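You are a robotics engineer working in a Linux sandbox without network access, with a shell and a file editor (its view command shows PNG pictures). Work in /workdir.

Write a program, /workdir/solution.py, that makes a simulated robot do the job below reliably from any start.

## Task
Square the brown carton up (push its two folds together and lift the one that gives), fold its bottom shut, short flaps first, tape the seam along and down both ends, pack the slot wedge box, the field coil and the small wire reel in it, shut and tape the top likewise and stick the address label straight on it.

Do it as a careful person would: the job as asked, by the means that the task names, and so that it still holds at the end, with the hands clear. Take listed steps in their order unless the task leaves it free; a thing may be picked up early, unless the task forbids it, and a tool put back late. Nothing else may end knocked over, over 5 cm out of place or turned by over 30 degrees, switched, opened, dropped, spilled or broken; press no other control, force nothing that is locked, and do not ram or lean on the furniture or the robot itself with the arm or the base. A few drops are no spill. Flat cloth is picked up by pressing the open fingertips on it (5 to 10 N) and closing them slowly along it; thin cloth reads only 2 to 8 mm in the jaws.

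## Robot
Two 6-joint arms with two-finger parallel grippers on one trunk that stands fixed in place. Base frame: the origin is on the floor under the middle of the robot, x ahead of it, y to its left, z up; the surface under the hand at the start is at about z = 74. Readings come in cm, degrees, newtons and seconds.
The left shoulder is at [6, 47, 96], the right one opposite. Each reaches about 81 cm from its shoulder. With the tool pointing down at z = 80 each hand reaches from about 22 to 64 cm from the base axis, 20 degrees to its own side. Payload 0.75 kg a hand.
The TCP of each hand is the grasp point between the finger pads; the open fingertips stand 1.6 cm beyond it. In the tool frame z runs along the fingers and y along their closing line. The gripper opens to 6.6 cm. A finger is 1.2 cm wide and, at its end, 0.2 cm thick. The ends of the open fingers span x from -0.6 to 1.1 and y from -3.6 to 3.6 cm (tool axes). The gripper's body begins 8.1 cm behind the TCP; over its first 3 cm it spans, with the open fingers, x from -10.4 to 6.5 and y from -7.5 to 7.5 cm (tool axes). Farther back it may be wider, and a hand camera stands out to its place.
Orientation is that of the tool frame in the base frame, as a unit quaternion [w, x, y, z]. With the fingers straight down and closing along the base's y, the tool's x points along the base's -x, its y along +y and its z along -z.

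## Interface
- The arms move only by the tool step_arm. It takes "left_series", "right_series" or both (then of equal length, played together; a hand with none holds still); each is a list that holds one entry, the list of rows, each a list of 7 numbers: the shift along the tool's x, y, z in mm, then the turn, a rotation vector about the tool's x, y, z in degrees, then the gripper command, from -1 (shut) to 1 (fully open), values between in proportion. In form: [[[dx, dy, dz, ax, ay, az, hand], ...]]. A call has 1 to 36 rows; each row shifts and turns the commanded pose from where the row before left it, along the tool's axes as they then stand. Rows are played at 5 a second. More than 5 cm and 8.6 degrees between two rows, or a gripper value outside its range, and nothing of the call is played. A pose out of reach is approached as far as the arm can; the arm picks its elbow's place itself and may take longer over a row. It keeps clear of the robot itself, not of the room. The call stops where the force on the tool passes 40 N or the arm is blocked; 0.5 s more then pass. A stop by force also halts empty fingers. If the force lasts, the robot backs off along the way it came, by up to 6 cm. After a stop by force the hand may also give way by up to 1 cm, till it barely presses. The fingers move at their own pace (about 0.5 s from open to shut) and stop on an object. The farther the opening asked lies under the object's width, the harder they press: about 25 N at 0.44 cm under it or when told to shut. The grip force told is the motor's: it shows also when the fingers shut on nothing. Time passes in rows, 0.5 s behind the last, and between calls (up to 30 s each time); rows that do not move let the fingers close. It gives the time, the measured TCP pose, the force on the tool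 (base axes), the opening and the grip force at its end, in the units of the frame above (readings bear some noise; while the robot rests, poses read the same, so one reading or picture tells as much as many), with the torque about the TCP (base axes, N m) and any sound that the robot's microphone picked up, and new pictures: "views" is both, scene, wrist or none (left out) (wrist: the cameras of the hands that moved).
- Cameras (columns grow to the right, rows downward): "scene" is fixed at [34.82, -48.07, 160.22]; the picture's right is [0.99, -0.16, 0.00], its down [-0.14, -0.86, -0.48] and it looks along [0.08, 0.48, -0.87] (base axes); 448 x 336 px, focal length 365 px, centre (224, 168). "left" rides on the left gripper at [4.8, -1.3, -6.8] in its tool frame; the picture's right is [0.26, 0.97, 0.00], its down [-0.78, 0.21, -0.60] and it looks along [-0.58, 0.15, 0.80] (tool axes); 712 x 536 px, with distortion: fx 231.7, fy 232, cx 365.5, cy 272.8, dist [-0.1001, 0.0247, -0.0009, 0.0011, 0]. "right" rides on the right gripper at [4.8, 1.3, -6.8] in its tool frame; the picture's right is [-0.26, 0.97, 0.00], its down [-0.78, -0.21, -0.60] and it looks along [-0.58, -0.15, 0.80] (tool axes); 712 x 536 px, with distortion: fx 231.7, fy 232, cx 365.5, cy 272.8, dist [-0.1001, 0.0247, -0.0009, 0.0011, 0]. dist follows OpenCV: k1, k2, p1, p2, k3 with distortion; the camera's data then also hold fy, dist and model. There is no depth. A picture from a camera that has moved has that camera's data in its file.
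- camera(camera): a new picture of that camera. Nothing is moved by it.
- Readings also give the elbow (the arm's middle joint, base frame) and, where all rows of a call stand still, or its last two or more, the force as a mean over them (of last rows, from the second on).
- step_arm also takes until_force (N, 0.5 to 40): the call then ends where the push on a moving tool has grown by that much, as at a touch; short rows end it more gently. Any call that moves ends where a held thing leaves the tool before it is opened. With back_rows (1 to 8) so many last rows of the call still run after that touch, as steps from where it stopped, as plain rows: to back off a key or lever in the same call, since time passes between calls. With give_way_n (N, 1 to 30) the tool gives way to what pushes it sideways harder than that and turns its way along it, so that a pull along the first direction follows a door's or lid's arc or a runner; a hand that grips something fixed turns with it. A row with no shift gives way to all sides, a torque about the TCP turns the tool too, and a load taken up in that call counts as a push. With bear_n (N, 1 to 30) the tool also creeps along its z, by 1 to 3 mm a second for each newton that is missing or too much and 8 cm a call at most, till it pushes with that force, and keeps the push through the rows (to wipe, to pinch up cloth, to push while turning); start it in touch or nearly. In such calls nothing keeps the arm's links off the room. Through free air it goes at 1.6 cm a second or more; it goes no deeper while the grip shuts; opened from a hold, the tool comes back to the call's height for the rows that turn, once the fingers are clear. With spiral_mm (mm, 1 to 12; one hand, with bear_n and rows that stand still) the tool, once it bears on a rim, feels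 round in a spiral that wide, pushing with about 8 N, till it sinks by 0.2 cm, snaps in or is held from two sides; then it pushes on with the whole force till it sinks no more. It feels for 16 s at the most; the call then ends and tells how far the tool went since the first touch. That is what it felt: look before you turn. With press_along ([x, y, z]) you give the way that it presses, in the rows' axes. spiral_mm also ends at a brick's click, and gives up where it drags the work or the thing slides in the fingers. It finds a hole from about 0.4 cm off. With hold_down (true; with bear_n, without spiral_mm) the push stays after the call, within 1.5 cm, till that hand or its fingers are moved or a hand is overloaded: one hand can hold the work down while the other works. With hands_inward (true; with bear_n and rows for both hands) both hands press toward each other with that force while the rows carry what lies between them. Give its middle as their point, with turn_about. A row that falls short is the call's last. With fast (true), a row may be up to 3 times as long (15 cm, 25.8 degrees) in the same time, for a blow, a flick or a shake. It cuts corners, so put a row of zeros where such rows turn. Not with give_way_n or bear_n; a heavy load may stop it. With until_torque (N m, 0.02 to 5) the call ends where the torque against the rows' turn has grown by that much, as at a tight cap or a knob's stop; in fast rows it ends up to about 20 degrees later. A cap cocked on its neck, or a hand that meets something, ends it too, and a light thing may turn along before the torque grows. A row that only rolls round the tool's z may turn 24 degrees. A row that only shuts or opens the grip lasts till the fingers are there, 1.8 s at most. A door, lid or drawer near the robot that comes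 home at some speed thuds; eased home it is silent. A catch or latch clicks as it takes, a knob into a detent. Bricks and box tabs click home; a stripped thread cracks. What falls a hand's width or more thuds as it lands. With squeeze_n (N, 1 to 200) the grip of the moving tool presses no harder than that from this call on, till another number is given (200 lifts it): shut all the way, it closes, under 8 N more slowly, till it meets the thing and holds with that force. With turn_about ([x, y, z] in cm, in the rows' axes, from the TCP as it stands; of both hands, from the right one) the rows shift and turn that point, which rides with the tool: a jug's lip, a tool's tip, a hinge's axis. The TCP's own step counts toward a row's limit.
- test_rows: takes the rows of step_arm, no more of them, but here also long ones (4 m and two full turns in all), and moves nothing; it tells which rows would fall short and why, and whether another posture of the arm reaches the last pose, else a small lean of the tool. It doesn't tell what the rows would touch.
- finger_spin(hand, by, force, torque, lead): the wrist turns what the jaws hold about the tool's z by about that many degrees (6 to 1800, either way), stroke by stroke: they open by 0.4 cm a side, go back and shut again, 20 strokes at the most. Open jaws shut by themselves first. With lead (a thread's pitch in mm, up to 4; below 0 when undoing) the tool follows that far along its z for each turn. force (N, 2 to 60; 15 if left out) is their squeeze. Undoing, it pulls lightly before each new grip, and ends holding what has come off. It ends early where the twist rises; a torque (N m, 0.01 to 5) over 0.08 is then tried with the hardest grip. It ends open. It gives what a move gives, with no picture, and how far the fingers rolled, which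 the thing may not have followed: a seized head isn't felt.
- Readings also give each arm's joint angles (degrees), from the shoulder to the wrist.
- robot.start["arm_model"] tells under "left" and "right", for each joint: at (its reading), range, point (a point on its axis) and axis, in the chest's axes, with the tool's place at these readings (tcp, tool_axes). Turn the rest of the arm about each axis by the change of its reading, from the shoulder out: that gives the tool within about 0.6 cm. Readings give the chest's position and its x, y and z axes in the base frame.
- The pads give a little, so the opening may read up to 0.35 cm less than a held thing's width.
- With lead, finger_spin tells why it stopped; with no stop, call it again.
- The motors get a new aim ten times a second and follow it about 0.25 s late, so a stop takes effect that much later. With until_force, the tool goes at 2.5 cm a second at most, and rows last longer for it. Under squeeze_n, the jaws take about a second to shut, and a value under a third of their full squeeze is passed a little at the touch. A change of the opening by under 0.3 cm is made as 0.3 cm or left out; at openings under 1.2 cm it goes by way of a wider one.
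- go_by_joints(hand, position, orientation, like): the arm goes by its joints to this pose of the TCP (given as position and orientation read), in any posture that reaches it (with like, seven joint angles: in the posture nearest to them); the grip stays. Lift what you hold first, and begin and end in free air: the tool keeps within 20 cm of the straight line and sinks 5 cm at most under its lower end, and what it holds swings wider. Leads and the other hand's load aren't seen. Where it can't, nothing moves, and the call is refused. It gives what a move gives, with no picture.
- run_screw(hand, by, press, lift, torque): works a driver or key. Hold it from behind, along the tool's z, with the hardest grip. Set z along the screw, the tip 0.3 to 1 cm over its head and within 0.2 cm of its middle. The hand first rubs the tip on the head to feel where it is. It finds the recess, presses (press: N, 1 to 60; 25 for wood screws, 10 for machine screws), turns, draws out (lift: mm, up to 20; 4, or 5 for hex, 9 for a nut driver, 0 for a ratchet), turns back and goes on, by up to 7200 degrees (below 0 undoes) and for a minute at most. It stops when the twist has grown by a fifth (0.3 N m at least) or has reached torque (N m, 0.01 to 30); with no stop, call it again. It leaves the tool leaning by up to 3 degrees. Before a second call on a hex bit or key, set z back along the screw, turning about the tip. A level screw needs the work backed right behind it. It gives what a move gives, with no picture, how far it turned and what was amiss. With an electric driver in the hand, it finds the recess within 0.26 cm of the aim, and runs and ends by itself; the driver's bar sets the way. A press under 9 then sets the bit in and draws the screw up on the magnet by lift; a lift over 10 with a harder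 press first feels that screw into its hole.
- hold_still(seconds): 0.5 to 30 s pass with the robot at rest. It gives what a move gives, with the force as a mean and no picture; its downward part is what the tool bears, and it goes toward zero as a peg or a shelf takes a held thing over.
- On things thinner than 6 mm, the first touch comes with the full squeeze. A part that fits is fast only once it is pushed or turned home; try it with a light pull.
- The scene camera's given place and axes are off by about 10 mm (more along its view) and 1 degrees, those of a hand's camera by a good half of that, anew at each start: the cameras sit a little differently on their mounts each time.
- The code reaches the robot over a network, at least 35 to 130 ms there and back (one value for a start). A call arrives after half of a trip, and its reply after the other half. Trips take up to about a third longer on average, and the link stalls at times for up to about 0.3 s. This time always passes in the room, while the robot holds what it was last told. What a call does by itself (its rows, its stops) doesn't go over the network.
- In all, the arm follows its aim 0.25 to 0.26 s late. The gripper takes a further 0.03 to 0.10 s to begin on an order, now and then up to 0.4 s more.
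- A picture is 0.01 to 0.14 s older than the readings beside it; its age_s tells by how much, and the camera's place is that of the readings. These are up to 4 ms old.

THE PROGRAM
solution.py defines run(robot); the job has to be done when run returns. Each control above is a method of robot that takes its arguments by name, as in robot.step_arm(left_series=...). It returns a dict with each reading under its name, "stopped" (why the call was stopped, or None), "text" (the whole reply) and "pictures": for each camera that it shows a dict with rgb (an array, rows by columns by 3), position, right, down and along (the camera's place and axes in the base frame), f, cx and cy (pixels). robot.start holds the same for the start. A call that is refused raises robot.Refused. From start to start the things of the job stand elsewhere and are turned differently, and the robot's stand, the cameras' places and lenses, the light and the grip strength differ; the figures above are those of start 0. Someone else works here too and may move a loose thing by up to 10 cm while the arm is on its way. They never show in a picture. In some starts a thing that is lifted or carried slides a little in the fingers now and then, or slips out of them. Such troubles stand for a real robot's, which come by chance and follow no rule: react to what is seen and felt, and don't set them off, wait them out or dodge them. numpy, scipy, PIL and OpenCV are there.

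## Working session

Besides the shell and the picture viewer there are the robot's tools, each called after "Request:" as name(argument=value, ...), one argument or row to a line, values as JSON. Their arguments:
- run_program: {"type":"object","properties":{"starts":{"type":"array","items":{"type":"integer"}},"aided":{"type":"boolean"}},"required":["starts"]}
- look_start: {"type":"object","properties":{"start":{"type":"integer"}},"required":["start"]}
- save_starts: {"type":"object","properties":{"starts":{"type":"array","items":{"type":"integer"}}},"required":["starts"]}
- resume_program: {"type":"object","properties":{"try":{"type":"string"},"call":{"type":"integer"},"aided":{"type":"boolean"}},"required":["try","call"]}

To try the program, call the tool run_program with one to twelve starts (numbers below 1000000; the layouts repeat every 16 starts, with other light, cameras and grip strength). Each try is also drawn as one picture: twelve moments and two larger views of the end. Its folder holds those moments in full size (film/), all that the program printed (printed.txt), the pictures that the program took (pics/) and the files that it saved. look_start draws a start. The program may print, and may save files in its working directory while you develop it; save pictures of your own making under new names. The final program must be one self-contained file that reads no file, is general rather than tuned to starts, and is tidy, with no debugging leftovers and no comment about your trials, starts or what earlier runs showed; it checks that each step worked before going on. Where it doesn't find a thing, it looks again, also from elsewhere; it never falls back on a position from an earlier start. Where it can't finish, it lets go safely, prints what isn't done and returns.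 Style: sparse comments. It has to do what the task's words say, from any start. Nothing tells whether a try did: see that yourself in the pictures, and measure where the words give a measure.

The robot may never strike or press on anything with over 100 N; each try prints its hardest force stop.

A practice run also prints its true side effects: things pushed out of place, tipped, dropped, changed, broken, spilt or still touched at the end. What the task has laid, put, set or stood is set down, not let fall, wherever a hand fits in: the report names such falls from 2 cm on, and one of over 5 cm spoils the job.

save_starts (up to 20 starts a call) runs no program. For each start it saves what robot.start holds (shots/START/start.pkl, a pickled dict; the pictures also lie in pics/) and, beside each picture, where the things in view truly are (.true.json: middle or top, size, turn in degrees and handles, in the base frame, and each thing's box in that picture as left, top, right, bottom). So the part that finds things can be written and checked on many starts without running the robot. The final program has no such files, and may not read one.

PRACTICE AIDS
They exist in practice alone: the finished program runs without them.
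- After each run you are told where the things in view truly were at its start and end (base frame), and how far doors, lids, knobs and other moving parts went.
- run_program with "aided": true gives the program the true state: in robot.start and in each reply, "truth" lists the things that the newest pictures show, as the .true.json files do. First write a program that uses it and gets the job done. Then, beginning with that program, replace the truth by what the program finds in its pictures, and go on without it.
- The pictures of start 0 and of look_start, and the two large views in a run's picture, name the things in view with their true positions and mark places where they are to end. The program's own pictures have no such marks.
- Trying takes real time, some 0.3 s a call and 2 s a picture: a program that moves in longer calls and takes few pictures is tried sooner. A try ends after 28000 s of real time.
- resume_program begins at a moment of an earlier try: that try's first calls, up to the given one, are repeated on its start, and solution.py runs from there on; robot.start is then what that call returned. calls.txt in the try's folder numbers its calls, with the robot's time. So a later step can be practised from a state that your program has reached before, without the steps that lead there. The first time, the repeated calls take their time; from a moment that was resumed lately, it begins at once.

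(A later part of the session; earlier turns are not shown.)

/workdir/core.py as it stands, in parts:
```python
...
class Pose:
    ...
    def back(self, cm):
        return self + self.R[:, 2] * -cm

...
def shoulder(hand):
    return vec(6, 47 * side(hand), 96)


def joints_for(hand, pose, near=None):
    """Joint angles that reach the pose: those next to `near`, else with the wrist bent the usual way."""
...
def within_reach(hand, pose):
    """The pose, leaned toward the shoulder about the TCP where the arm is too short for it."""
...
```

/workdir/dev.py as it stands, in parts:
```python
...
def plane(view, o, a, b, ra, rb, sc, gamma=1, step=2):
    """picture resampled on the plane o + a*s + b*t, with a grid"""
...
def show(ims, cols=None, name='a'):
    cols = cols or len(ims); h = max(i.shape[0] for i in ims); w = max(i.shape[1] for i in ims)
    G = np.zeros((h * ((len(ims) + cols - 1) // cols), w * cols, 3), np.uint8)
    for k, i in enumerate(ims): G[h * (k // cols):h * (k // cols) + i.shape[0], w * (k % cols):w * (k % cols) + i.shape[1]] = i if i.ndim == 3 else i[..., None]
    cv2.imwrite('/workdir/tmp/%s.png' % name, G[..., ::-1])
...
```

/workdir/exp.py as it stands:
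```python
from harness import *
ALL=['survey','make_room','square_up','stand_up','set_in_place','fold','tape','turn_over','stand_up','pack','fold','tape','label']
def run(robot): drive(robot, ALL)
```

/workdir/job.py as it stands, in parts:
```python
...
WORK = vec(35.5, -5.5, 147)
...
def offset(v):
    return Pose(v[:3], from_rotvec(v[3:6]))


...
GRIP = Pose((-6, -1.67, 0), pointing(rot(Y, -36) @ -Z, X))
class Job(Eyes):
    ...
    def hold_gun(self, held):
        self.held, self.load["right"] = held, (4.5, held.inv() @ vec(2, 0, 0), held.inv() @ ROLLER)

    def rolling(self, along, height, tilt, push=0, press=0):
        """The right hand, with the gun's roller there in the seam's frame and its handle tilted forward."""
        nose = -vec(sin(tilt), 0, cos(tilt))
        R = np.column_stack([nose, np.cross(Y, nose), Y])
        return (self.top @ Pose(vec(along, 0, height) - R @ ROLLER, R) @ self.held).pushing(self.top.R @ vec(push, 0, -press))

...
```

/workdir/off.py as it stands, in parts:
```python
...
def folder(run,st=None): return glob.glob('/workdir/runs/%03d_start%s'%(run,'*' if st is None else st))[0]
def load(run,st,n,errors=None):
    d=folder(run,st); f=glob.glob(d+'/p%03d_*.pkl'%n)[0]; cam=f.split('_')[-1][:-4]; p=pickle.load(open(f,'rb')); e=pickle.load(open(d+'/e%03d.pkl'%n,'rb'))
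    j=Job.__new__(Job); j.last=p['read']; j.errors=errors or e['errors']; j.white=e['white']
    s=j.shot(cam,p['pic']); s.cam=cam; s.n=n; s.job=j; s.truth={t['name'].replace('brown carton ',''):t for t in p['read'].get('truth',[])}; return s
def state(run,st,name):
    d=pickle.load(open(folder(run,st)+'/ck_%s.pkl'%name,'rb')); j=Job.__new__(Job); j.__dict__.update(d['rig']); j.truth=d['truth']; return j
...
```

```bash
cd /workdir; for s in 28 29 30 31 35 37; do echo "== $s"; grep -E "~ (wall|beyond|down)|FIT box.*\[-?0\.[0-9] -?0" runs/081_start$s/log.txt | head -8 | sed -E 's/^ +FIT box \[[^]]*\] (\[[^]]*\]).*/\n fit\1/; s/^ +~ (\w+) #.*\] (\[[^]]*\]) ROLLER read (\[[^]]*\]) true (\[[^]]*\]) tq (.*)/ \1 lag\2 rd\3 tr\4/' | tr -d '\n' | sed 's/ fit/\nfit/g' | tail -n +2; echo; done; python3 - <<'EOF'
from job import *
j=Job.__new__(Job); j.load={}
for lower in (0,90):
  for piv in (0,-10,-19):
    j.lower=lower; j.box=np.r_[WORK,0,90,90,90,90]; j.hold_gun((offset(vec(0,0,0,0,piv,0))@GRIP.inv()).inv())
    print(lower,piv,[ '%.1f'%np.linalg.norm(j.rolling(*a).back(20).p-shoulder('right')) for a in ((-11.7,-4.5,0),(9,1.2,45),(13.3,1.2,48),(13.8,-.3,56),(13.8,-.3,50),(11.3,-3.4,56),(14.3,6,35))], np.round(joints_for('right',within_reach('right',j.rolling(13.8,-.3,56)))))
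EOF
```

```text
== 28
fit[0.3 -0.1 0.3 -1.1 -17.6 -1.3] wall lag[0.5 -0.6 0.0] rd[-11.2 -0.3 -4.6] tr[-12.2 -0.5 -4.2] beyond lag[0.0 0.0 0.0] rd[14.7 0.8 -1.9] tr[15.1 0.0 -1.8] down lag[-1.1 0.2 0.7] rd[10.5 -0.0 -3.3] tr[11.9 -0.8 -4.5]
fit[0.0 0.0 0.1 0.1 -19.6 -0.7] wall lag[0.3 -0.6 0.4] rd[-11.3 -0.2 -4.9] tr[-12.1 -0.4 -5.0] beyond lag[0.0 0.0 0.0] rd[12.8 0.1 0.6] tr[12.6 -0.3 0.5] down lag[0.6 -0.5 -2.3] rd[11.4 -1.2 0.7] tr[11.4 -0.6 0.5]
== 29
fit[0.4 -0.0 -0.1 -1.0 -16.3 -1.6] wall lag[0.9 -1.1 -0.1] rd[-10.6 -0.4 -4.5] tr[-12.2 -0.6 -4.9] beyond lag[0.0 0.0 0.0] rd[14.0 0.6 -1.0] tr[15.3 -0.2 -2.4] down lag[-1.3 0.2 1.2] rd[10.2 -0.1 -3.6] tr[12.1 -0.5 -5.5]
fit[0.3 0.1 0.0 -0.7 -17.3 -1.0] wall lag[0.8 -1.1 0.7] rd[-10.4 -0.1 -5.2] tr[-12.0 -0.3 -5.5] beyond lag[0.0 0.0 0.0] rd[13.6 0.7 -0.9] tr[14.4 -0.2 -1.6] down lag[-1.1 0.3 0.2] rd[10.3 -0.1 -2.7] tr[12.3 -0.1 -4.4]
== 30
fit[0.7 0.1 0.1 -0.1 -17.7 -1.8] wall lag[0.5 -0.5 -0.2] rd[-11.3 -0.2 -4.4] tr[-12.2 -0.5 -4.6] beyond lag[0.0 0.0 0.0] rd[13.0 0.3 -0.2] tr[12.7 -0.0 -0.3] down lag[-1.0 0.0 0.9] rd[10.5 -0.1 -3.4] tr[11.9 -0.6 -5.0]
fit[0.4 0.1 0.2 0.5 -19.7 -1.1] wall lag[0.4 -0.3 0.5] rd[-11.4 0.3 -5.1] tr[-12.1 0.1 -5.2] beyond lag[0.0 0.0 0.0] rd[12.5 0.1 0.7] tr[12.6 -0.1 0.6] down lag[0.8 -0.4 -2.0] rd[11.4 -1.0 0.5] tr[11.4 -0.4 0.5]
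== 31
fit[-0.1 0.1 0.0 0.8 -1.4 0.5] wall lag[0.3 -0.5 0.1] rd[-11.6 -0.2 -4.6] tr[-12.2 -0.6 -4.8] beyond lag[0.0 0.0 0.0] rd[13.8 0.0 -0.6] tr[13.4 -0.4 -0.6] down lag[-1.1 0.2 -0.1] rd[10.5 -0.1 -3.5] tr[11.9 -0.2 -5.3]
fit[-0.2 0.1 0.1 0.8 -1.5 0.1] wall lag[0.5 -0.4 0.5] rd[-11.4 0.2 -5.1] tr[-12.1 -0.2 -5.4] beyond lag[0.0 0.0 0.0] rd[13.8 0.2 -0.2] tr[13.7 -0.1 -0.2] down lag[-1.1 0.3 0.1] rd[10.5 -0.2 -3.7] tr[12.1 -0.3 -5.4]
== 35
fit[0.3 -0.2 0.4 0.0 -2.5 -0.1] wall lag[0.3 -0.6 -0.1] rd[-11.6 -0.3 -4.5] tr[-12.2 -0.9 -4.3] beyond lag[0.0 0.0 0.0] rd[13.6 0.2 -0.8] tr[13.7 -0.4 -1.0] down lag[-1.2 0.3 -0.1] rd[10.2 -0.1 -3.2] tr[12.1 -0.2 -5.1]
fit[0.2 0.0 0.2 0.6 -18.1 0.0] wall lag[0.5 -0.6 0.4] rd[-11.2 0.1 -5.0] tr[-12.1 0.1 -5.0] beyond lag[0.0 0.0 0.0] rd[12.6 0.3 0.7] tr[12.5 -0.0 0.5] down lag[0.8 -0.5 -2.1] rd[11.5 -1.0 0.6] tr[11.6 -0.3 0.4]
== 37
fit[0.6 -0.2 0.8 -0.3 -14.4 -0.5] wall lag[0.6 -0.7 -0.0] rd[-11.0 -0.3 -4.5] tr[-12.2 -0.3 -4.3] beyond lag[0.0 0.0 0.0] rd[14.9 0.8 -1.8] tr[15.6 0.6 -2.4] down lag[-1.5 0.1 0.6] rd[10.2 -0.2 -3.4] tr[11.9 -0.7 -5.0]
fit[0.2 -0.1 0.2 0.6 -19.7 -0.2] wall lag[0.7 -0.9 0.6] rd[-10.8 -0.1 -5.1] tr[-12.1 0.1 -5.7] beyond lag[0.0 0.0 0.0] rd[12.7 0.4 0.3] tr[12.2 -0.5 -0.2] down lag[-0.4 0.1 0.2] rd[11.1 -0.0 -2.8] tr[12.0 -1.4 -4.5]
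0 0 ['45.2', '49.2', '52.0', '52.7', '52.0', '50.1', '53.6'] [103.  32.  70. -73.  74.  36.]
0 -10 ['48.3', '52.7', '55.5', '56.2', '55.5', '53.6', '57.0'] [103.  39.  55. -66.  85.  27.]
0 -19 ['51.3', '55.8', '58.6', '59.3', '58.5', '56.7', '60.1'] [102.  48.  35. -63.  98.  18.]
90 0 ['41.8', '46.3', '49.5', '50.9', '49.8', '48.7', '49.8'] [103.  36.  77. -77.  71.  48.]
90 -10 ['44.8', '49.7', '52.9', '54.3', '53.2', '52.0', '53.2'] [103.  42.  64. -68.  81.  38.]
90 -19 ['47.6', '52.8', '55.9', '57.3', '56.2', '55.1', '56.3'] [102.  49.  49. -62.  91.  30.]
```

```bash
cd /workdir; python3 - <<'EOF'
from off import *
import re
ims=[]
for st,stage,which in ((28,'tape',0),(29,'tape',0),(31,'tape',0),(35,'tape',0),(35,'tape2',0),(28,'tape2',1),(29,'tape2',1),(31,'tape2',2)):
    j=state(81,st,stage); n=pickle.load(open(folder(81,st)+'/ck_%s.pkl'%stage,'rb'))['n']
    S=j.seen
    row=[]
    for s,e in ((S[2],-1),(S[1],1)):
        o=j.top@vec(e*(LONG+0.15),0,0)
        row.append(plane(s,o,j.top.R[:,1],-Z,(-7,7),(-1,9),11,gamma=.7,step=1))
    ims.append(np.vstack(row))
show(ims,8)
EOF
```

```text
(no output)
```

View /workdir/tmp/a.png

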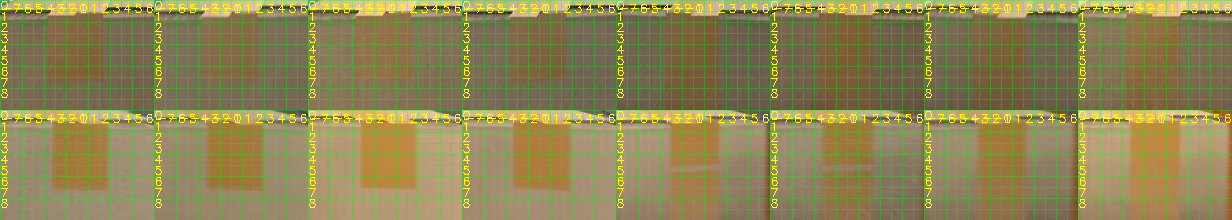

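```bash
cd /workdir; for s in 30 37; do grep -B3 -A9 -E "stopped in row [57] \(right hand\): the held" runs/081_start$s/log.txt | grep -v "^--" | cut -c1-200 | tail -13; echo; done; for s in 28 29 31 35; do echo "== $s"; awk '/^>> label2/,0' runs/081_start$s/log.txt | grep -E "FIT|LABEL|heard|stopped" | sed -E 's/batf.*lag/lag/' | cut -c1-150; done
```

```text
#405 mv t=602.0 | R[59.4 -43.2 79.9] F[-11 -0 4] w5.0
#406 mv t=603.5 | R[59.3 -43.4 76.7] F[-11 1 4] w5.0
#407 mv t=605.1 | R[59.5 -43.5 76.7] F[-16 3 4] w2.2
#408 mv t=607.7 | R[59.7 -43.4 85.1] F[-4 0 1] w0.0 stopped in row 7 (right hand): the held thing left the tool; the commanded pose is now the measured one
#409 mv t=609.3 | R[59.4 -43.2 95.5] F[3 0 -6] w0.0
#410 mv t=610.5 | R[59.4 -43.4 95.7] F[-6 1 -2] w4.9
#411 mv t=613.5 | R[59.3 -43.6 87.4] F[2 -1 4] w4.9
   FIT lying_gun [412, 413] [58.9 -39.3 93.9] grade 0.78 [[362, 446], [336, 446]] surprise 5 TRUE blue tape [58.7 -38.8] 94
#414 mv t=615.4 | R[60.7 -44.7 79.9] F[-17 2 4] w4.9
#415 mv t=616.6 | R[60.9 -44.7 77.3] F[-5 1 3] w4.9
#416 mv t=617.4 | R[60.6 -44.4 76.7] F[-18 3 4] w4.9
#417 mv t=618.3 | R[60.8 -44.4 76.9] F[-17 4 2] w4.9
#418 mv t=619.7 | R[60.8 -44.4 76.9] F[-11 2 3] w2.2

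#327 mv t=475.9 | L[42.2 2.1 90.8] F[1 -1 -7] w6.6
#328 mv t=478.9 | L[27.9 13.3 84.7] F[5 -3 -10] w6.6
#329 mv t=484.3 | R[59.9 -45.0 92.9] F[-21 5 -4] w2.2
#330 mv t=486.5 | R[60.0 -44.6 82.2] F[10 -3 -2] w0.0 stopped in row 5 (right hand): the held thing left the tool; the commanded pose is now the measured one
#331 mv t=488.3 | R[59.7 -45.0 77.0] F[-18 4 6] w0.0
#332 mv t=490.6 | R[59.7 -45.0 77.0] F[7 -2 -2] w4.9
#333 mv t=493.0 | R[59.6 -44.5 93.7] F[2 -1 -6] w4.9
   ~ put back #334 batf=90.1 frtf=90.3 letf=90.2 ritf=90.1 | carton [39.4 0.4 79.2] yaw -33 tilt 90 pe gun [61.5 -39.5 76.9] yaw 107 tilt 0 lag [0.0 -0.1 -0.1] [0.0 0.0 0.0] 
#335 mv t=496.1 | R[46.9 -20.7 85.7] F[2 1 4] w4.9
   FIT box [336, 337, 338] [35.7 -6.0 147.0 -3.1 85.0 89.4 90.0 89.0] grade 0.84 [[371, 371], [232, 270], [142, 244]] surprise 4 TRUE [35.5 -6.2 147.4] batf=90.1 frtf=90.3 letf=90.2 ritf=90.1 
   ~ signs [0.23, 0.64, 0.65, 0.6, 0.53, 0.32, 0.27, 0.28, 0.3, 0.32, 0.35, 0.0, 0.0, 0.9, 0.82] #339 batf=90.1 frtf=90.3 letf=90.2 ritf=90.1 | carton [39.4 0.4 79.2] yaw -33 tilt 90 pe gun [61.5 -39.
#340 mv t=498.3 | L[27.7 13.2 97.1] F[-0 2 -8] w6.6 | R[47.0 -20.7 95.5] F[2 1 -6] w4.9
#341 mv t=501.4 | R[59.9 -45.0 88.2] F[-16 2 1] w4.9

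== 28
   FIT feeder [410, 411] [34.8 -29.4 -0.3] grade 0.87 [[210, 242], [228, 262]] surprise 3 TRUE address l [34.7 -29.2] -90
   ~ peeled #419 lag [-0.1 0.1 -0.4] [0.0 0.0 0.0] LABEL [-11.5 21.1 8.3] yaw 28 tilt 54 z [88.7, 96.7]
   FIT box [423, 424] [0.1 0.0 0.4 -0.6 -0.4 -0.6] grade 0.99 [[50, 51], [43, 43]] surprise 0 
   ~ aligned #427 lag [-0.0 0.0 0.0] [0.0 0.0 0.0] LABEL [-0.4 3.1 4.7] yaw 1 tilt 36 z [86.4, 91.9]
   ~ pressed #434 lag [-0.1 0.0 -1.0] [0.1 0.1 -0.2] LABEL [-0.9 3.3 0.7] yaw 1 tilt 0 z [84.4, 85.9]
   FIT box [446, 447] [34.6 -9.1 -32.3] grade 0.99 [[30, 31], [56, 56]] surprise 0 TRUE address l [34.5 -9.1] -122
   ~ done #449 lag [0.0 0.0 0.0] [0.1 0.0 0.1] LABEL [-0.8 3.3 0.2] yaw 1 tilt 0 z [84.4, 84.7]
== 29
   FIT feeder [394, 395] [33.2 -30.9 12.1] grade 0.88 [[200, 228], [214, 242]] surprise 2 TRUE address l [34.0 -30.5] -77
   ~ peeled #404 lag [-0.0 0.1 -0.3] [0.0 0.0 0.0] LABEL [-11.7 21.6 -2.9] yaw 46 tilt 0 z [81.4, 81.6]
   FIT box [408, 409] [0.0 0.0 0.0 0.0 0.0 0.0] grade 0.00 [[0, 51], [0, 40]] surprise 0 
   FIT feeder [412, 413] [33.3 -30.8 12.1] grade 0.88 [[196, 232], [219, 240]] surprise 2 TRUE address l [34.0 -30.5] -77
   ~ peeled #421 lag [-0.1 0.1 0.3] [0.0 0.0 0.0] LABEL [-11.7 21.6 -2.9] yaw 46 tilt 0 z [81.4, 81.6]
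   FIT box [424, 425] [0.0 0.0 0.0 0.0 0.0 0.0] grade 0.00 [[0, 50], [0, 40]] surprise 0 
   FIT feeder [428, 429] [33.3 -30.8 12.1] grade 0.89 [[200, 232], [222, 242]] surprise 1 TRUE address l [34.0 -30.5] -77
   ~ peeled #438 lag [-0.1 0.0 0.1] [0.0 0.0 0.0] LABEL [-11.0 22.1 7.7] yaw 41 tilt 54 z [87.9, 96.3]
   FIT box [441, 442] [0.7 0.7 0.3 -3.8 -0.9 6.4] grade 0.99 [[52, 53], [46, 46]] surprise 0 
   ~ aligned #445 lag [-0.1 -0.0 -0.0] [0.0 0.0 0.0] LABEL [-0.3 3.2 4.7] yaw -1 tilt 35 z [86.3, 92.0]
   ~ pressed #451 lag [-0.1 -0.0 -0.9] [-0.1 -0.0 -0.0] LABEL [-0.8 3.2 0.7] yaw -1 tilt 0 z [84.4, 85.8]
   FIT box [463, 464] [34.2 -9.3 -34.7] grade 0.99 [[22, 23], [56, 56]] surprise 1 TRUE address l [34.8 -9.2] -124
   ~ done #466 lag [0.0 0.0 0.0] [0.1 0.0 0.0] LABEL [-0.8 3.3 0.1] yaw -1 tilt 0 z [84.4, 84.6]
== 31
   FIT feeder [456, 457] [36.7 -28.7 -12.0] grade 0.73 [[139, 280], [268, 281]] surprise 6 TRUE address l [36.8 -28.8] -102
   ~ peeled #465 lag [-0.1 0.1 -0.3] [0.0 0.0 0.0] LABEL [-11.7 19.3 8.3] yaw 18 tilt 54 z [88.8, 96.7]
   FIT box [469, 470] [-0.0 -0.2 0.4 -0.9 -0.3 -2.7] grade 0.99 [[45, 46], [45, 45]] surprise 0 
   ~ aligned #473 lag [-0.0 0.0 0.0] [0.0 0.0 0.0] LABEL [-0.5 3.1 4.6] yaw 1 tilt 34 z [86.3, 91.7]
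   ~ pressed #479 lag [-0.3 -0.1 -0.9] [0.1 -0.0 -0.3] LABEL [-1.0 3.1 0.7] yaw 1 tilt 0 z [84.4, 85.8]
   FIT box [491, 492] [35.0 -9.2 -30.5] grade 1.00 [[42, 42], [56, 56]] surprise 2 TRUE address l [35.0 -9.4] -121
   ~ done #494 lag [0.0 0.0 0.0] [0.0 0.1 -0.3] LABEL [-0.9 3.2 0.1] yaw 1 tilt 0 z [84.4, 84.6]
== 35
   FIT feeder [345, 346] [33.9 -32.7 -9.9] grade 0.93 [[255, 268], [247, 270]] surprise 3 TRUE address l [33.7 -32.3] -100
   ~ peeled #355 lag [-0.1 0.1 -0.3] [0.0 0.0 0.0] LABEL [-11.8 23.8 8.5] yaw 23 tilt 53 z [89.0, 96.8]
   FIT box [359, 360] [1.1 0.1 0.1 -1.5 11.0 -6.4] grade 0.87 [[50, 55], [45, 54]] surprise 0 
   ~ aligned #364 lag [-0.1 -0.0 0.0] [0.0 0.0 0.0] LABEL [0.9 3.3 4.9] yaw 8 tilt 35 z [86.6, 92.1]
   ~ pressed #370 lag [-0.2 0.0 -0.9] [-0.1 -0.0 -0.3] LABEL [0.3 3.0 1.0] yaw 9 tilt 7 z [84.5, 86.3]
   FIT box [382, 383] [34.1 -8.4 -26.0] grade 1.00 [[56, 56], [56, 56]] surprise 0 TRUE address l [33.8 -8.1] -115
   ~ done #385 lag [0.0 0.0 0.0] [0.1 0.1 0.0] LABEL [0.5 3.1 0.1] yaw 9 tilt 0 z [84.4, 84.6]
```

```bash
cd /workdir; ls runs/081_start35/fit36* runs/081_start29/fit39*; grep -E "~ pinch|^#(39[6-9]|40[0-3]) " runs/081_start29/log.txt | cut -c1-100; python3 - <<'EOF'
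from off import *
a=cv2.imread(glob.glob('/workdir/runs/081_start35/fit360*')[0])[...,::-1]
b=cv2.imread(glob.glob('/workdir/runs/081_start29/fit395*')[0])[...,::-1]
def pic(st,n):
    f=glob.glob(folder(81,st)+'/p%03d_*.pkl'%n)[0]; im=pickle.load(open(f,'rb'))['pic']['rgb']; im=im if im.shape[1]<700 else im[::-1,::-1]
    return cv2.resize(np.ascontiguousarray(im),(534,402))
ns=[int(f.split('/p')[-1][:3]) for f in sorted(glob.glob(folder(81,29)+'/p*_right.pkl')) if 396<int(f.split('/p')[-1][:3])<405]; print(ns)
show([a,b,np.hstack([pic(29,ns[0]),pic(35,364)])],1)
EOF
```

```text
runs/081_start29/fit390_box.jpg
runs/081_start29/fit395_feeder.jpg
runs/081_start35/fit360_box.jpg
#396 mv t=596.0 | R[25.8 -30.5 92.5] F[3 8 0] w3.6
#397 mv t=597.5 | R[25.4 -31.3 83.7] F[1 3 3] w3.6
#398 mv t=598.3 | R[25.6 -31.1 84.0] F[-0 -1 -9] w3.6
#399 mv t=599.5 | R[26.6 -31.2 82.7] F[-4 -6 4] w3.6 right hand out of reach, approached as far as t
   ~ pinch #400 batf=90.3 frtf=90.4 letf=93.6 ritf=93.1 | carton [39.9 0.6 79.2] yaw -33 tilt 90 pe 
#401 mv t=601.2 | R[26.6 -31.1 82.7] F[-3 -5 3] w0.0
#402 mv t=604.6 | R[28.1 -30.3 96.4] F[2 0 -7] w0.0
   ~ pinch #417 batf=90.3 frtf=90.4 letf=93.6 ritf=93.1 | carton [39.9 0.6 79.2] yaw -33 tilt 90 pe 
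   ~ pinch #434 batf=90.3 frtf=90.4 letf=93.6 ritf=93.1 | carton [39.9 0.6 79.2] yaw -33 tilt 90 pe 
[400, 404]
```

View /workdir/tmp/a.png

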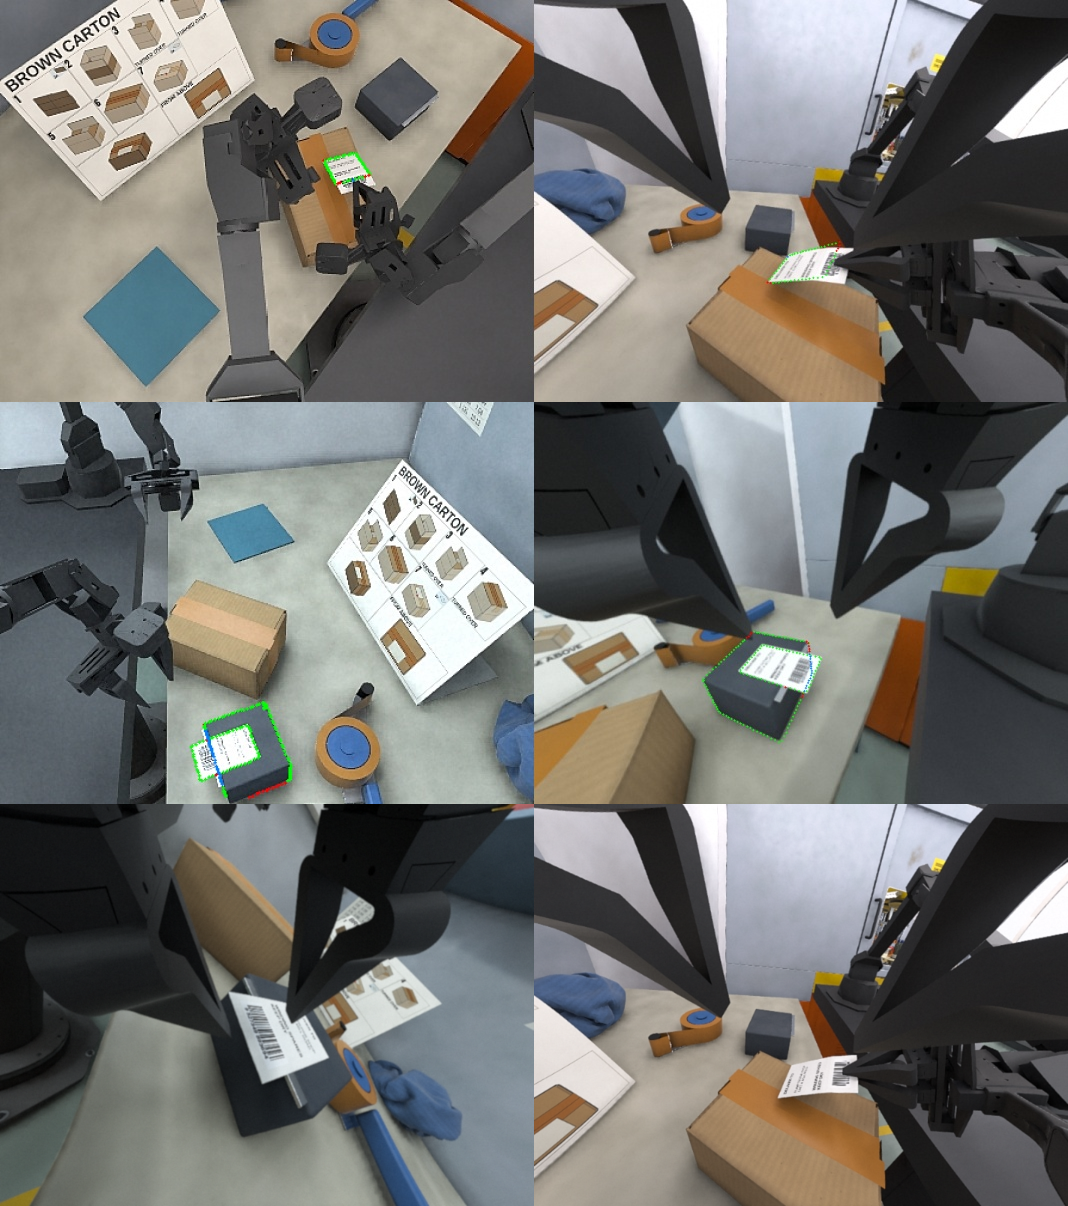

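```bash
cd /workdir && wc -l core.py vis.py job.py exp.py harness.py dry.py && cat core.py
```

```text
  418 core.py
  395 vis.py
  695 job.py
    3 exp.py
   85 harness.py
   50 dry.py
 1646 total
import re
import numpy as np
import cv2
from scipy.linalg import block_diag
from scipy.spatial.transform import Rotation

HANDS = ("left", "right")
X, Y, Z = np.eye(3)
DOWN = np.diag([-1.0, 1.0, -1.0])


class Failed(Exception):
    pass


# ---------------------------------------------------------------- geometry

def vec(*a):
    return np.array(a, float)


def cos(degrees):
    return np.cos(np.radians(degrees))


def sin(degrees):
    return np.sin(np.radians(degrees))


def unit(v):
    v = np.asarray(v, float)
    return v / np.linalg.norm(v)


def rot(axis, degrees):
    return Rotation.from_rotvec(unit(axis) * degrees, degrees=True).as_matrix()


def rotvec(R):
    return Rotation.from_matrix(R).as_rotvec(degrees=True)


def from_rotvec(v):
    return Rotation.from_rotvec(v, degrees=True).as_matrix()


def heading(v):
    return np.degrees(np.arctan2(v[1], v[0]))


def wrap(a, period=360.0):
    return (a + period / 2) % period - period / 2


def tool(z, y):
    """Tool axes with the fingers along z, closing as nearly as possible along y."""
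    z = unit(z)
    y = unit(y - z * np.dot(y, z))
    return np.column_stack([np.cross(y, z), y, z])


class Pose:
    """A place and axes; for a hand also the force it is to push with there."""

    def __init__(self, p=(0, 0, 0), R=np.eye(3), push=(0, 0, 0)):
        self.p, self.R, self.push = np.array(p, float), np.array(R, float), np.array(push, float)

    def pushing(self, force):
        return Pose(self.p, self.R, force)

    def __matmul__(self, o):
        if isinstance(o, Pose):
            return Pose(self.p + self.R @ o.p, self.R @ o.R)
        return self.p + np.asarray(o, float) @ self.R.T

    def __add__(self, shift):
        return Pose(self.p + shift, self.R, self.push)

    def __sub__(self, shift):
        return Pose(self.p - shift, self.R, self.push)

    def inv(self):
        return Pose(-self.R.T @ self.p, self.R.T)

    def back(self, cm):
        return self + self.R[:, 2] * -cm

    def turned(self, axis, degrees, about=None):
        about = self.p if about is None else about
        Q = rot(axis, degrees)
        return Pose(about + Q @ (self.p - about), Q @ self.R, self.push)

    def toward(self, o, t):
        return Pose(self.p + t * (o.p - self.p), self.R @ from_rotvec(t * rotvec(self.R.T @ o.R)),
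                    self.push + t * (o.push - self.push))

    def gap(self, o):
        return np.linalg.norm(o.p - self.p), np.linalg.norm(rotvec(self.R.T @ o.R))


def slipped(pose, slip, pivot):
    Q = from_rotvec(slip[3:])
    return Pose(pivot + slip[:3] + Q @ (pose.p - pivot), Q @ pose.R, pose.push)


# ---------------------------------------------------------------- arms

UPPER, UPPER_BEND, FORE, HAND_LEN = 30.59, 11.2, 30.0, 20.0
LIMITS = np.array([[-175, 175], [-104, 70], [2, 178], [-175, 175], [-105, 126], [-175, 175]], float)


def side(hand):
    return 1 if hand == "left" else -1


def shoulder(hand):
    return vec(6, 47 * side(hand), 96)


def joints_for(hand, pose, near=None):
    """Joint angles that reach the pose: those next to `near`, else with the wrist bent the usual way."""
    s = -side(hand)
    w = pose.p - HAND_LEN * pose.R[:, 2] - shoulder(hand)
    d = np.linalg.norm(w)
    if d > UPPER + FORE - 0.05:
        return None
    az = heading(w)
    slope = np.degrees(np.arctan2(np.hypot(w[0], w[1]), w[2]))
    a = np.degrees(np.arccos(np.clip((UPPER ** 2 + d * d - FORE ** 2) / (2 * UPPER * d), -1, 1)))
    b = np.degrees(np.arccos(np.clip((FORE ** 2 + d * d - UPPER ** 2) / (2 * FORE * d), -1, 1)))
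    q2 = slope - a - UPPER_BEND
    M = (rot(Z, az) @ rot(Y, slope + b)).T @ pose.R
    bend = np.degrees(np.arccos(np.clip(M[2, 2], -1, 1)))
    r1, r2 = heading(M[:, 2]), np.degrees(np.arctan2(M[2, 1], -M[2, 0]))
    both = [vec(s * az, q2, slope + b - q2, wrap(s * r1 + k), m * bend, wrap(s * r2 + k))
            for k, m in ((0, 1), (180, -1))]
    if near is None:
        return both[0]
    for q in both:
        q[[3, 5]] = near[[3, 5]] + wrap(q[[3, 5]] - near[[3, 5]])
    return min(both, key=lambda q: np.abs(q - near)[3:].sum())


def arm_frames(hand, q):
    """Tool pose, and each joint's axis and a point on it."""
    s = -side(hand)
    R1 = rot(Z, s * q[0])
    elbow = shoulder(hand) + UPPER * (R1 @ rot(Y, q[1] + UPPER_BEND))[:, 2]
    R3 = R1 @ rot(Y, q[1] + q[2])
    wrist = elbow + FORE * R3[:, 2]
    R5 = R3 @ rot(Z, s * q[3]) @ rot(Y, q[4])
    axes = np.array([s * Z, R1[:, 1], R1[:, 1], s * R3[:, 2], R5[:, 1], s * R5[:, 2]])
    points = np.array([shoulder(hand), shoulder(hand), elbow, wrist, wrist, wrist])
    return Pose(wrist + HAND_LEN * R5[:, 2], R5 @ rot(Z, s * q[5])), axes, points


def joint_room(q):
    return -99.0 if q is None else float(np.minimum(q - LIMITS[:, 0], LIMITS[:, 1] - q).min())


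def within_reach(hand, pose):
    """The pose, leaned toward the shoulder about the TCP where the arm is too short for it."""
    axis = np.cross(shoulder(hand) - pose.p, pose.R[:, 2])
    for degrees in range(31):
        leaned = pose.turned(axis, degrees)
        if np.linalg.norm(leaned.back(HAND_LEN).p - shoulder(hand)) < 59.8:
            return leaned
    return pose


def swing(hand, q0, goal):
    """Poses from the joints q0 to the goal: the TCP goes straight while the wrist joints turn evenly."""
    q1 = joints_for(hand, goal)
    if joint_room(q1) < 0:
        raise Failed(f"the {hand} hand cannot reach {np.round(goal.p)}")
    p0, way = arm_frames(hand, q0)[0].p, []
    for t in np.linspace(0, 1, 13)[1:-1]:
        q = q0 + t * (q1 - q0)
        for _ in range(6):
            pose, axes, points = arm_frames(hand, q)
            J = np.radians(np.cross(axes[:3], pose.p - points[:3]).T)
            q[:3] += np.linalg.solve(J.T @ J + 0.003 * np.eye(3), J.T @ (p0 + t * (goal.p - p0) - pose.p))
            q[2] = max(q[2], 22)
        way.append(arm_frames(hand, q)[0])
    return way + [goal]


def grip_for(width):
    return float(np.clip(width / 3.3 - 1, -1, 1))


TIP = vec(0.3, 0, 1.6)
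STICTION = vec(0.17, 0.62, 0.45, 0.17, 0.15, 0.13)
SAG = vec(0, 0.020, 0.023, 0.04, 0.035, 0.03)
GIVE = vec(0.787, 0.2, 0.2, 0.743, 0.35, 1.5) / 100


def command_for(hand, q, drift, push=(0, 0, 0), load=None):
    """The pose to ask for so that the soft joints, moving the ways in `drift`, come to rest at q."""
    pose, axes, points = arm_frames(hand, q)
    lever = np.einsum("ij,ij->i", axes, np.cross(pose @ vec(-1.5, 0, -11) - points, -Z))
    torque = np.einsum("ij,ij->i", axes, np.cross(pose @ (TIP if load is None else load[2]) - points, push))
    if load is not None:
        torque += np.einsum("ij,ij->i", axes, np.cross(pose @ load[1] - points, load[0] * Z))
    return arm_frames(hand, q + STICTION * drift - SAG * lever + GIVE * torque)[0]


def turning(axes, arms):
    """What turns about the axes do to a point at the end of the arms."""
    return np.vstack([np.radians(np.cross(axes, arms)).T, axes.T])


class Errors:
    """What the readings hide: the scene camera's place and, per arm, its joints' zeros, its seat and its camera."""
    AT = {"left": 6, "right": 24}

    def __init__(self):
        arm = [0.7, 0.7, 0.7, 4, 2, 4] + [0.5, 0.5, 0.4, 0.6, 0.6, 0.8] + [0.5] * 6
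        self.mean, self.spread = np.zeros(42), np.diag(vec(0.7, 0.7, 1, 0.7, 0.7, 0.7, *arm, *arm) ** 2)

    def on_tool(self, hand, q):
        pose, axes, points = arm_frames(hand, q)
        effect = np.zeros((6, 42))
        effect[:, self.AT[hand]:][:, :12] = np.hstack([turning(axes, pose.p - points), np.eye(6, 3),
                                                       turning(np.eye(3), pose.p - shoulder(hand))])
        return effect

    def on_camera(self, hand, pose, eye):
        effect = np.zeros((6, 42))
        effect[:, self.AT[hand] + 12:][:, :6] = np.hstack([np.eye(6, 3) @ pose.R, turning(pose.R.T, pose.p - eye)])
        return effect


class Rig:
    """Turns true poses into rows, making up for the readings' errors and the joints' sag and friction."""

    def __init__(self, robot):
        self.robot, self.last, self.errors = robot, robot.start, Errors()
        self.grip, self.heard = {h: 1.0 for h in HANDS}, []
        self.drift = {h: np.zeros(6) for h in HANDS}
        self.load = {h: None for h in HANDS}
        self.wanted = {h: self.read(h) for h in HANDS}
        self.asked = {h: command_for(h, self.joints(h), 0) for h in HANDS}

    def read(self, hand):
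        w, x, y, z = self.last[hand + "_orientation"]
        return Pose(self.last[hand + "_position"], Rotation.from_quat([x, y, z, w]).as_matrix())

    def joints(self, hand):
        return np.delete(np.array(self.last[hand + "_joint angles"], float), 2)

    def width(self, hand):
        return self.last[hand + "_gripper_width"]

    def truly(self, hand, pose):
        return slipped(pose, self.errors.on_tool(hand, self.joints(hand)) @ self.errors.mean, pose.p)

    def at(self, hand):
        return self.truly(hand, self.read(hand))

    def aim(self, hand):
        return self.truly(hand, self.wanted[hand])

    def touching(self, hand):
        """Where the hand has come to rest on something; further moves and pushes count from there."""
        self.wanted[hand] = self.read(hand).pushing(self.wanted[hand].push)
        return self.at(hand)

    def as_read(self, hand, pose, near=None):
        """The reading at which the hand is truly at the pose, and its joints."""
        q = joints_for(hand, within_reach(hand, pose), near)
        for _ in range(2):
            if q is None:
                raise Failed(f"the {hand} hand cannot reach {np.round(pose.p)}")
            read = within_reach(hand, slipped(pose, -self.errors.on_tool(hand, q) @ self.errors.mean, pose.p))
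            q = joints_for(hand, read, q)
        return read, q

    def call(self, name, **kw):
        self.last = getattr(self.robot, name)(**kw)
        self.heard += re.findall("rip|snap", "".join(re.findall("heard:.*", self.last["text"])))
        return self.last

    def move(self, **kw):
        """Play waypoints (left=..., right=...): each a Pose, a grip value or (Pose, grip)."""
        ways = {}
        for h in [h for h in HANDS if h in kw]:
            items, ways[h] = kw.pop(h), []
            pose, grip, q = self.wanted[h], self.grip[h], self.joints(h)
            for item in items if isinstance(items, list) else [items]:
                for part in item if isinstance(item, tuple) else (item,):
                    if isinstance(part, Pose):
                        pose, q = self.as_read(h, part, q)
                    else:
                        grip = part
                ways[h].append((pose, grip))
        return self.follow(ways, **kw)

    def follow(self, ways, speed=12.0, spin=32.0, rest=0, **kw):
        now = {h: (self.wanted[h], self.grip[h]) for h in ways}
        steps = {h: [] for h in ways}
        for i in range(max(map(len, ways.values()))):
            goal, n = {h: w[min(i, len(w) - 1)] for h, w in ways.items()}, 1
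            for h in ways:
                cm, deg = now[h][0].gap(goal[h][0])
                newtons = np.linalg.norm(goal[h][0].push - now[h][0].push)
                n = max(n, int(np.ceil(max(cm * 5 / speed, deg * 5 / spin, newtons / 5) - 1e-6)))
            for h in ways:
                steps[h] += [(now[h][0].toward(goal[h][0], (k + 1) / n), goal[h][1]) for k in range(n)]
            now = goal
        rows = {h: self.compensate(h, steps[h] + [now[h]] * rest) for h in ways}
        total = len(next(iter(rows.values())))
        size = int(np.ceil(total / np.ceil(total / 36)))
        return all(self.play({h: r[i:i + size] for h, r in rows.items()}, **kw) for i in range(0, total, size))

    def wanted_joints(self, hand):
        q = joints_for(hand, self.wanted[hand], self.joints(hand))
        return self.joints(hand) if q is None else q

    def compensate(self, hand, steps):
        q, drift, asked, out = self.wanted_joints(hand), self.drift[hand], self.asked[hand], []
        for pose, grip in steps:
            pose = within_reach(hand, pose)
            new = joints_for(hand, pose, q)
            if joint_room(new) < 0:
                raise Failed(f"the {hand} hand cannot reach {np.round(pose.p)}")
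            drift = np.clip(drift + (new - q) / 0.12, -1, 1)
            q, want = new, command_for(hand, new, drift, pose.push, self.load[hand])
            cm, deg = asked.gap(want)
            asked = asked.toward(want, 1 / max(1, cm / 4.95, deg / 8.5))
            out.append((asked, grip, pose, drift))
        return out

    def play(self, rows, **kw):
        for h, chunk in rows.items():
            poses = [self.asked[h]] + [row[0] for row in chunk]
            shifts = [a.inv() @ b for a, b in zip(poses, poses[1:])]
            kw[h + "_series"] = [[[float(v) for v in (*(10 * d.p), *rotvec(d.R), row[1])]
                                  for d, row in zip(shifts, chunk)]]
        reply = self.call("step_arm", views="none", **kw)
        cut = bool(reply["stopped"]) or "commanded pose" in reply["text"] or "out of reach" in reply["text"]
        for h, chunk in rows.items():
            self.asked[h], self.grip[h], self.wanted[h], self.drift[h] = chunk[-1]
        if cut:
            self.learn(*rows, gain=1)
        return not cut

    def learn(self, *hands, gain=0.8):
        """In free air: take what is left of the error into the idea of the commanded pose."""
        for h in hands:
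            q = joints_for(h, self.read(h), self.joints(h))
            q = self.joints(h) if q is None else q
            self.asked[h] = self.asked[h].toward(command_for(h, q, self.drift[h], load=self.load[h]), gain)
            self.wanted[h] = self.read(h)

    def settle(self, hands, tol):
        goals = {h: self.wanted[h] for h in hands}
        self.learn(*hands)
        for _ in range(3 if tol else 0):
            off = {h: [(g, self.grip[h])] for h, g in goals.items()
                   if self.read(h).gap(g)[0] > tol or self.read(h).gap(g)[1] > 5 * tol}
            if not off:
                break
            self.follow(off)
            self.learn(*off)

    def go(self, tol=None, **kw):
        """A move through free air; with tol, repeated until the readings are that near the goal."""
        done = self.move(**kw)
        self.settle([h for h in HANDS if h in kw], tol)
        return done

    def travel(self, grip=None, tol=None, speed=20, **goals):
        """A free move that may turn the hands far."""
        ways = {h: [(pose, self.grip[h] if grip is None else grip)
                    for pose in swing(h, self.wanted_joints(h), self.as_read(h, goal)[0])] for h, goal in goals.items()}
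        done = self.follow(ways, speed=speed, spin=38)
        self.settle(list(goals), tol)
        return done


# ---------------------------------------------------------------- cameras

class View:
    """One picture with its lens and place."""

    def __init__(self, pic):
        self.rgb = np.asarray(pic["rgb"])
        U, _, V = np.linalg.svd(np.column_stack([pic["right"], pic["down"], pic["along"]]))
        self.pose = Pose(pic["position"], U @ V)
        self.K = np.array([[pic["f"], 0, pic["cx"]], [0, pic.get("fy", pic["f"]), pic["cy"]], [0, 0, 1.0]])
        self.dist = np.array(pic.get("dist", np.zeros(5)), float)

    def project(self, points):
        c = self.pose.inv() @ points
        depth = np.maximum(c[..., 2], 1e-3)
        x, y = c[..., 0] / depth, c[..., 1] / depth
        k1, k2, p1, p2, k3 = self.dist
        r = np.minimum(x * x + y * y, 9.0)
        s = 1 + r * (k1 + r * (k2 + r * k3))
        xd = x * s + 2 * p1 * x * y + p2 * (r + 2 * x * x)
        yd = y * s + p1 * (r + 2 * y * y) + 2 * p2 * x * y
        return np.stack([self.K[0, 2] + self.K[0, 0] * xd, self.K[1, 2] + self.K[1, 1] * yd], -1)

    def rays(self, pixels):
        pixels = np.asarray(pixels, float)
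        xy = cv2.undistortPointsIter(pixels.reshape(-1, 1, 2), self.K, self.dist, None, None,
                                     (cv2.TERM_CRITERIA_COUNT, 25, 0)).reshape(-1, 2)
        d = np.column_stack([xy, np.ones(len(xy))]) @ self.pose.R.T
        return (d / np.linalg.norm(d, axis=1, keepdims=True)).reshape(pixels.shape[:-1] + (3,))

    def on_level(self, pixels, z):
        d = self.rays(pixels)
        return self.pose.p + d * ((z - self.pose.p[2]) / d[..., 2:])

    def sample(self, points, image=None):
        uv = np.clip(self.project(points), -1e4, 1e4).astype(np.float32)
        return cv2.remap(self.rgb if image is None else image, uv[..., 0], uv[..., 1], cv2.INTER_LINEAR)
```

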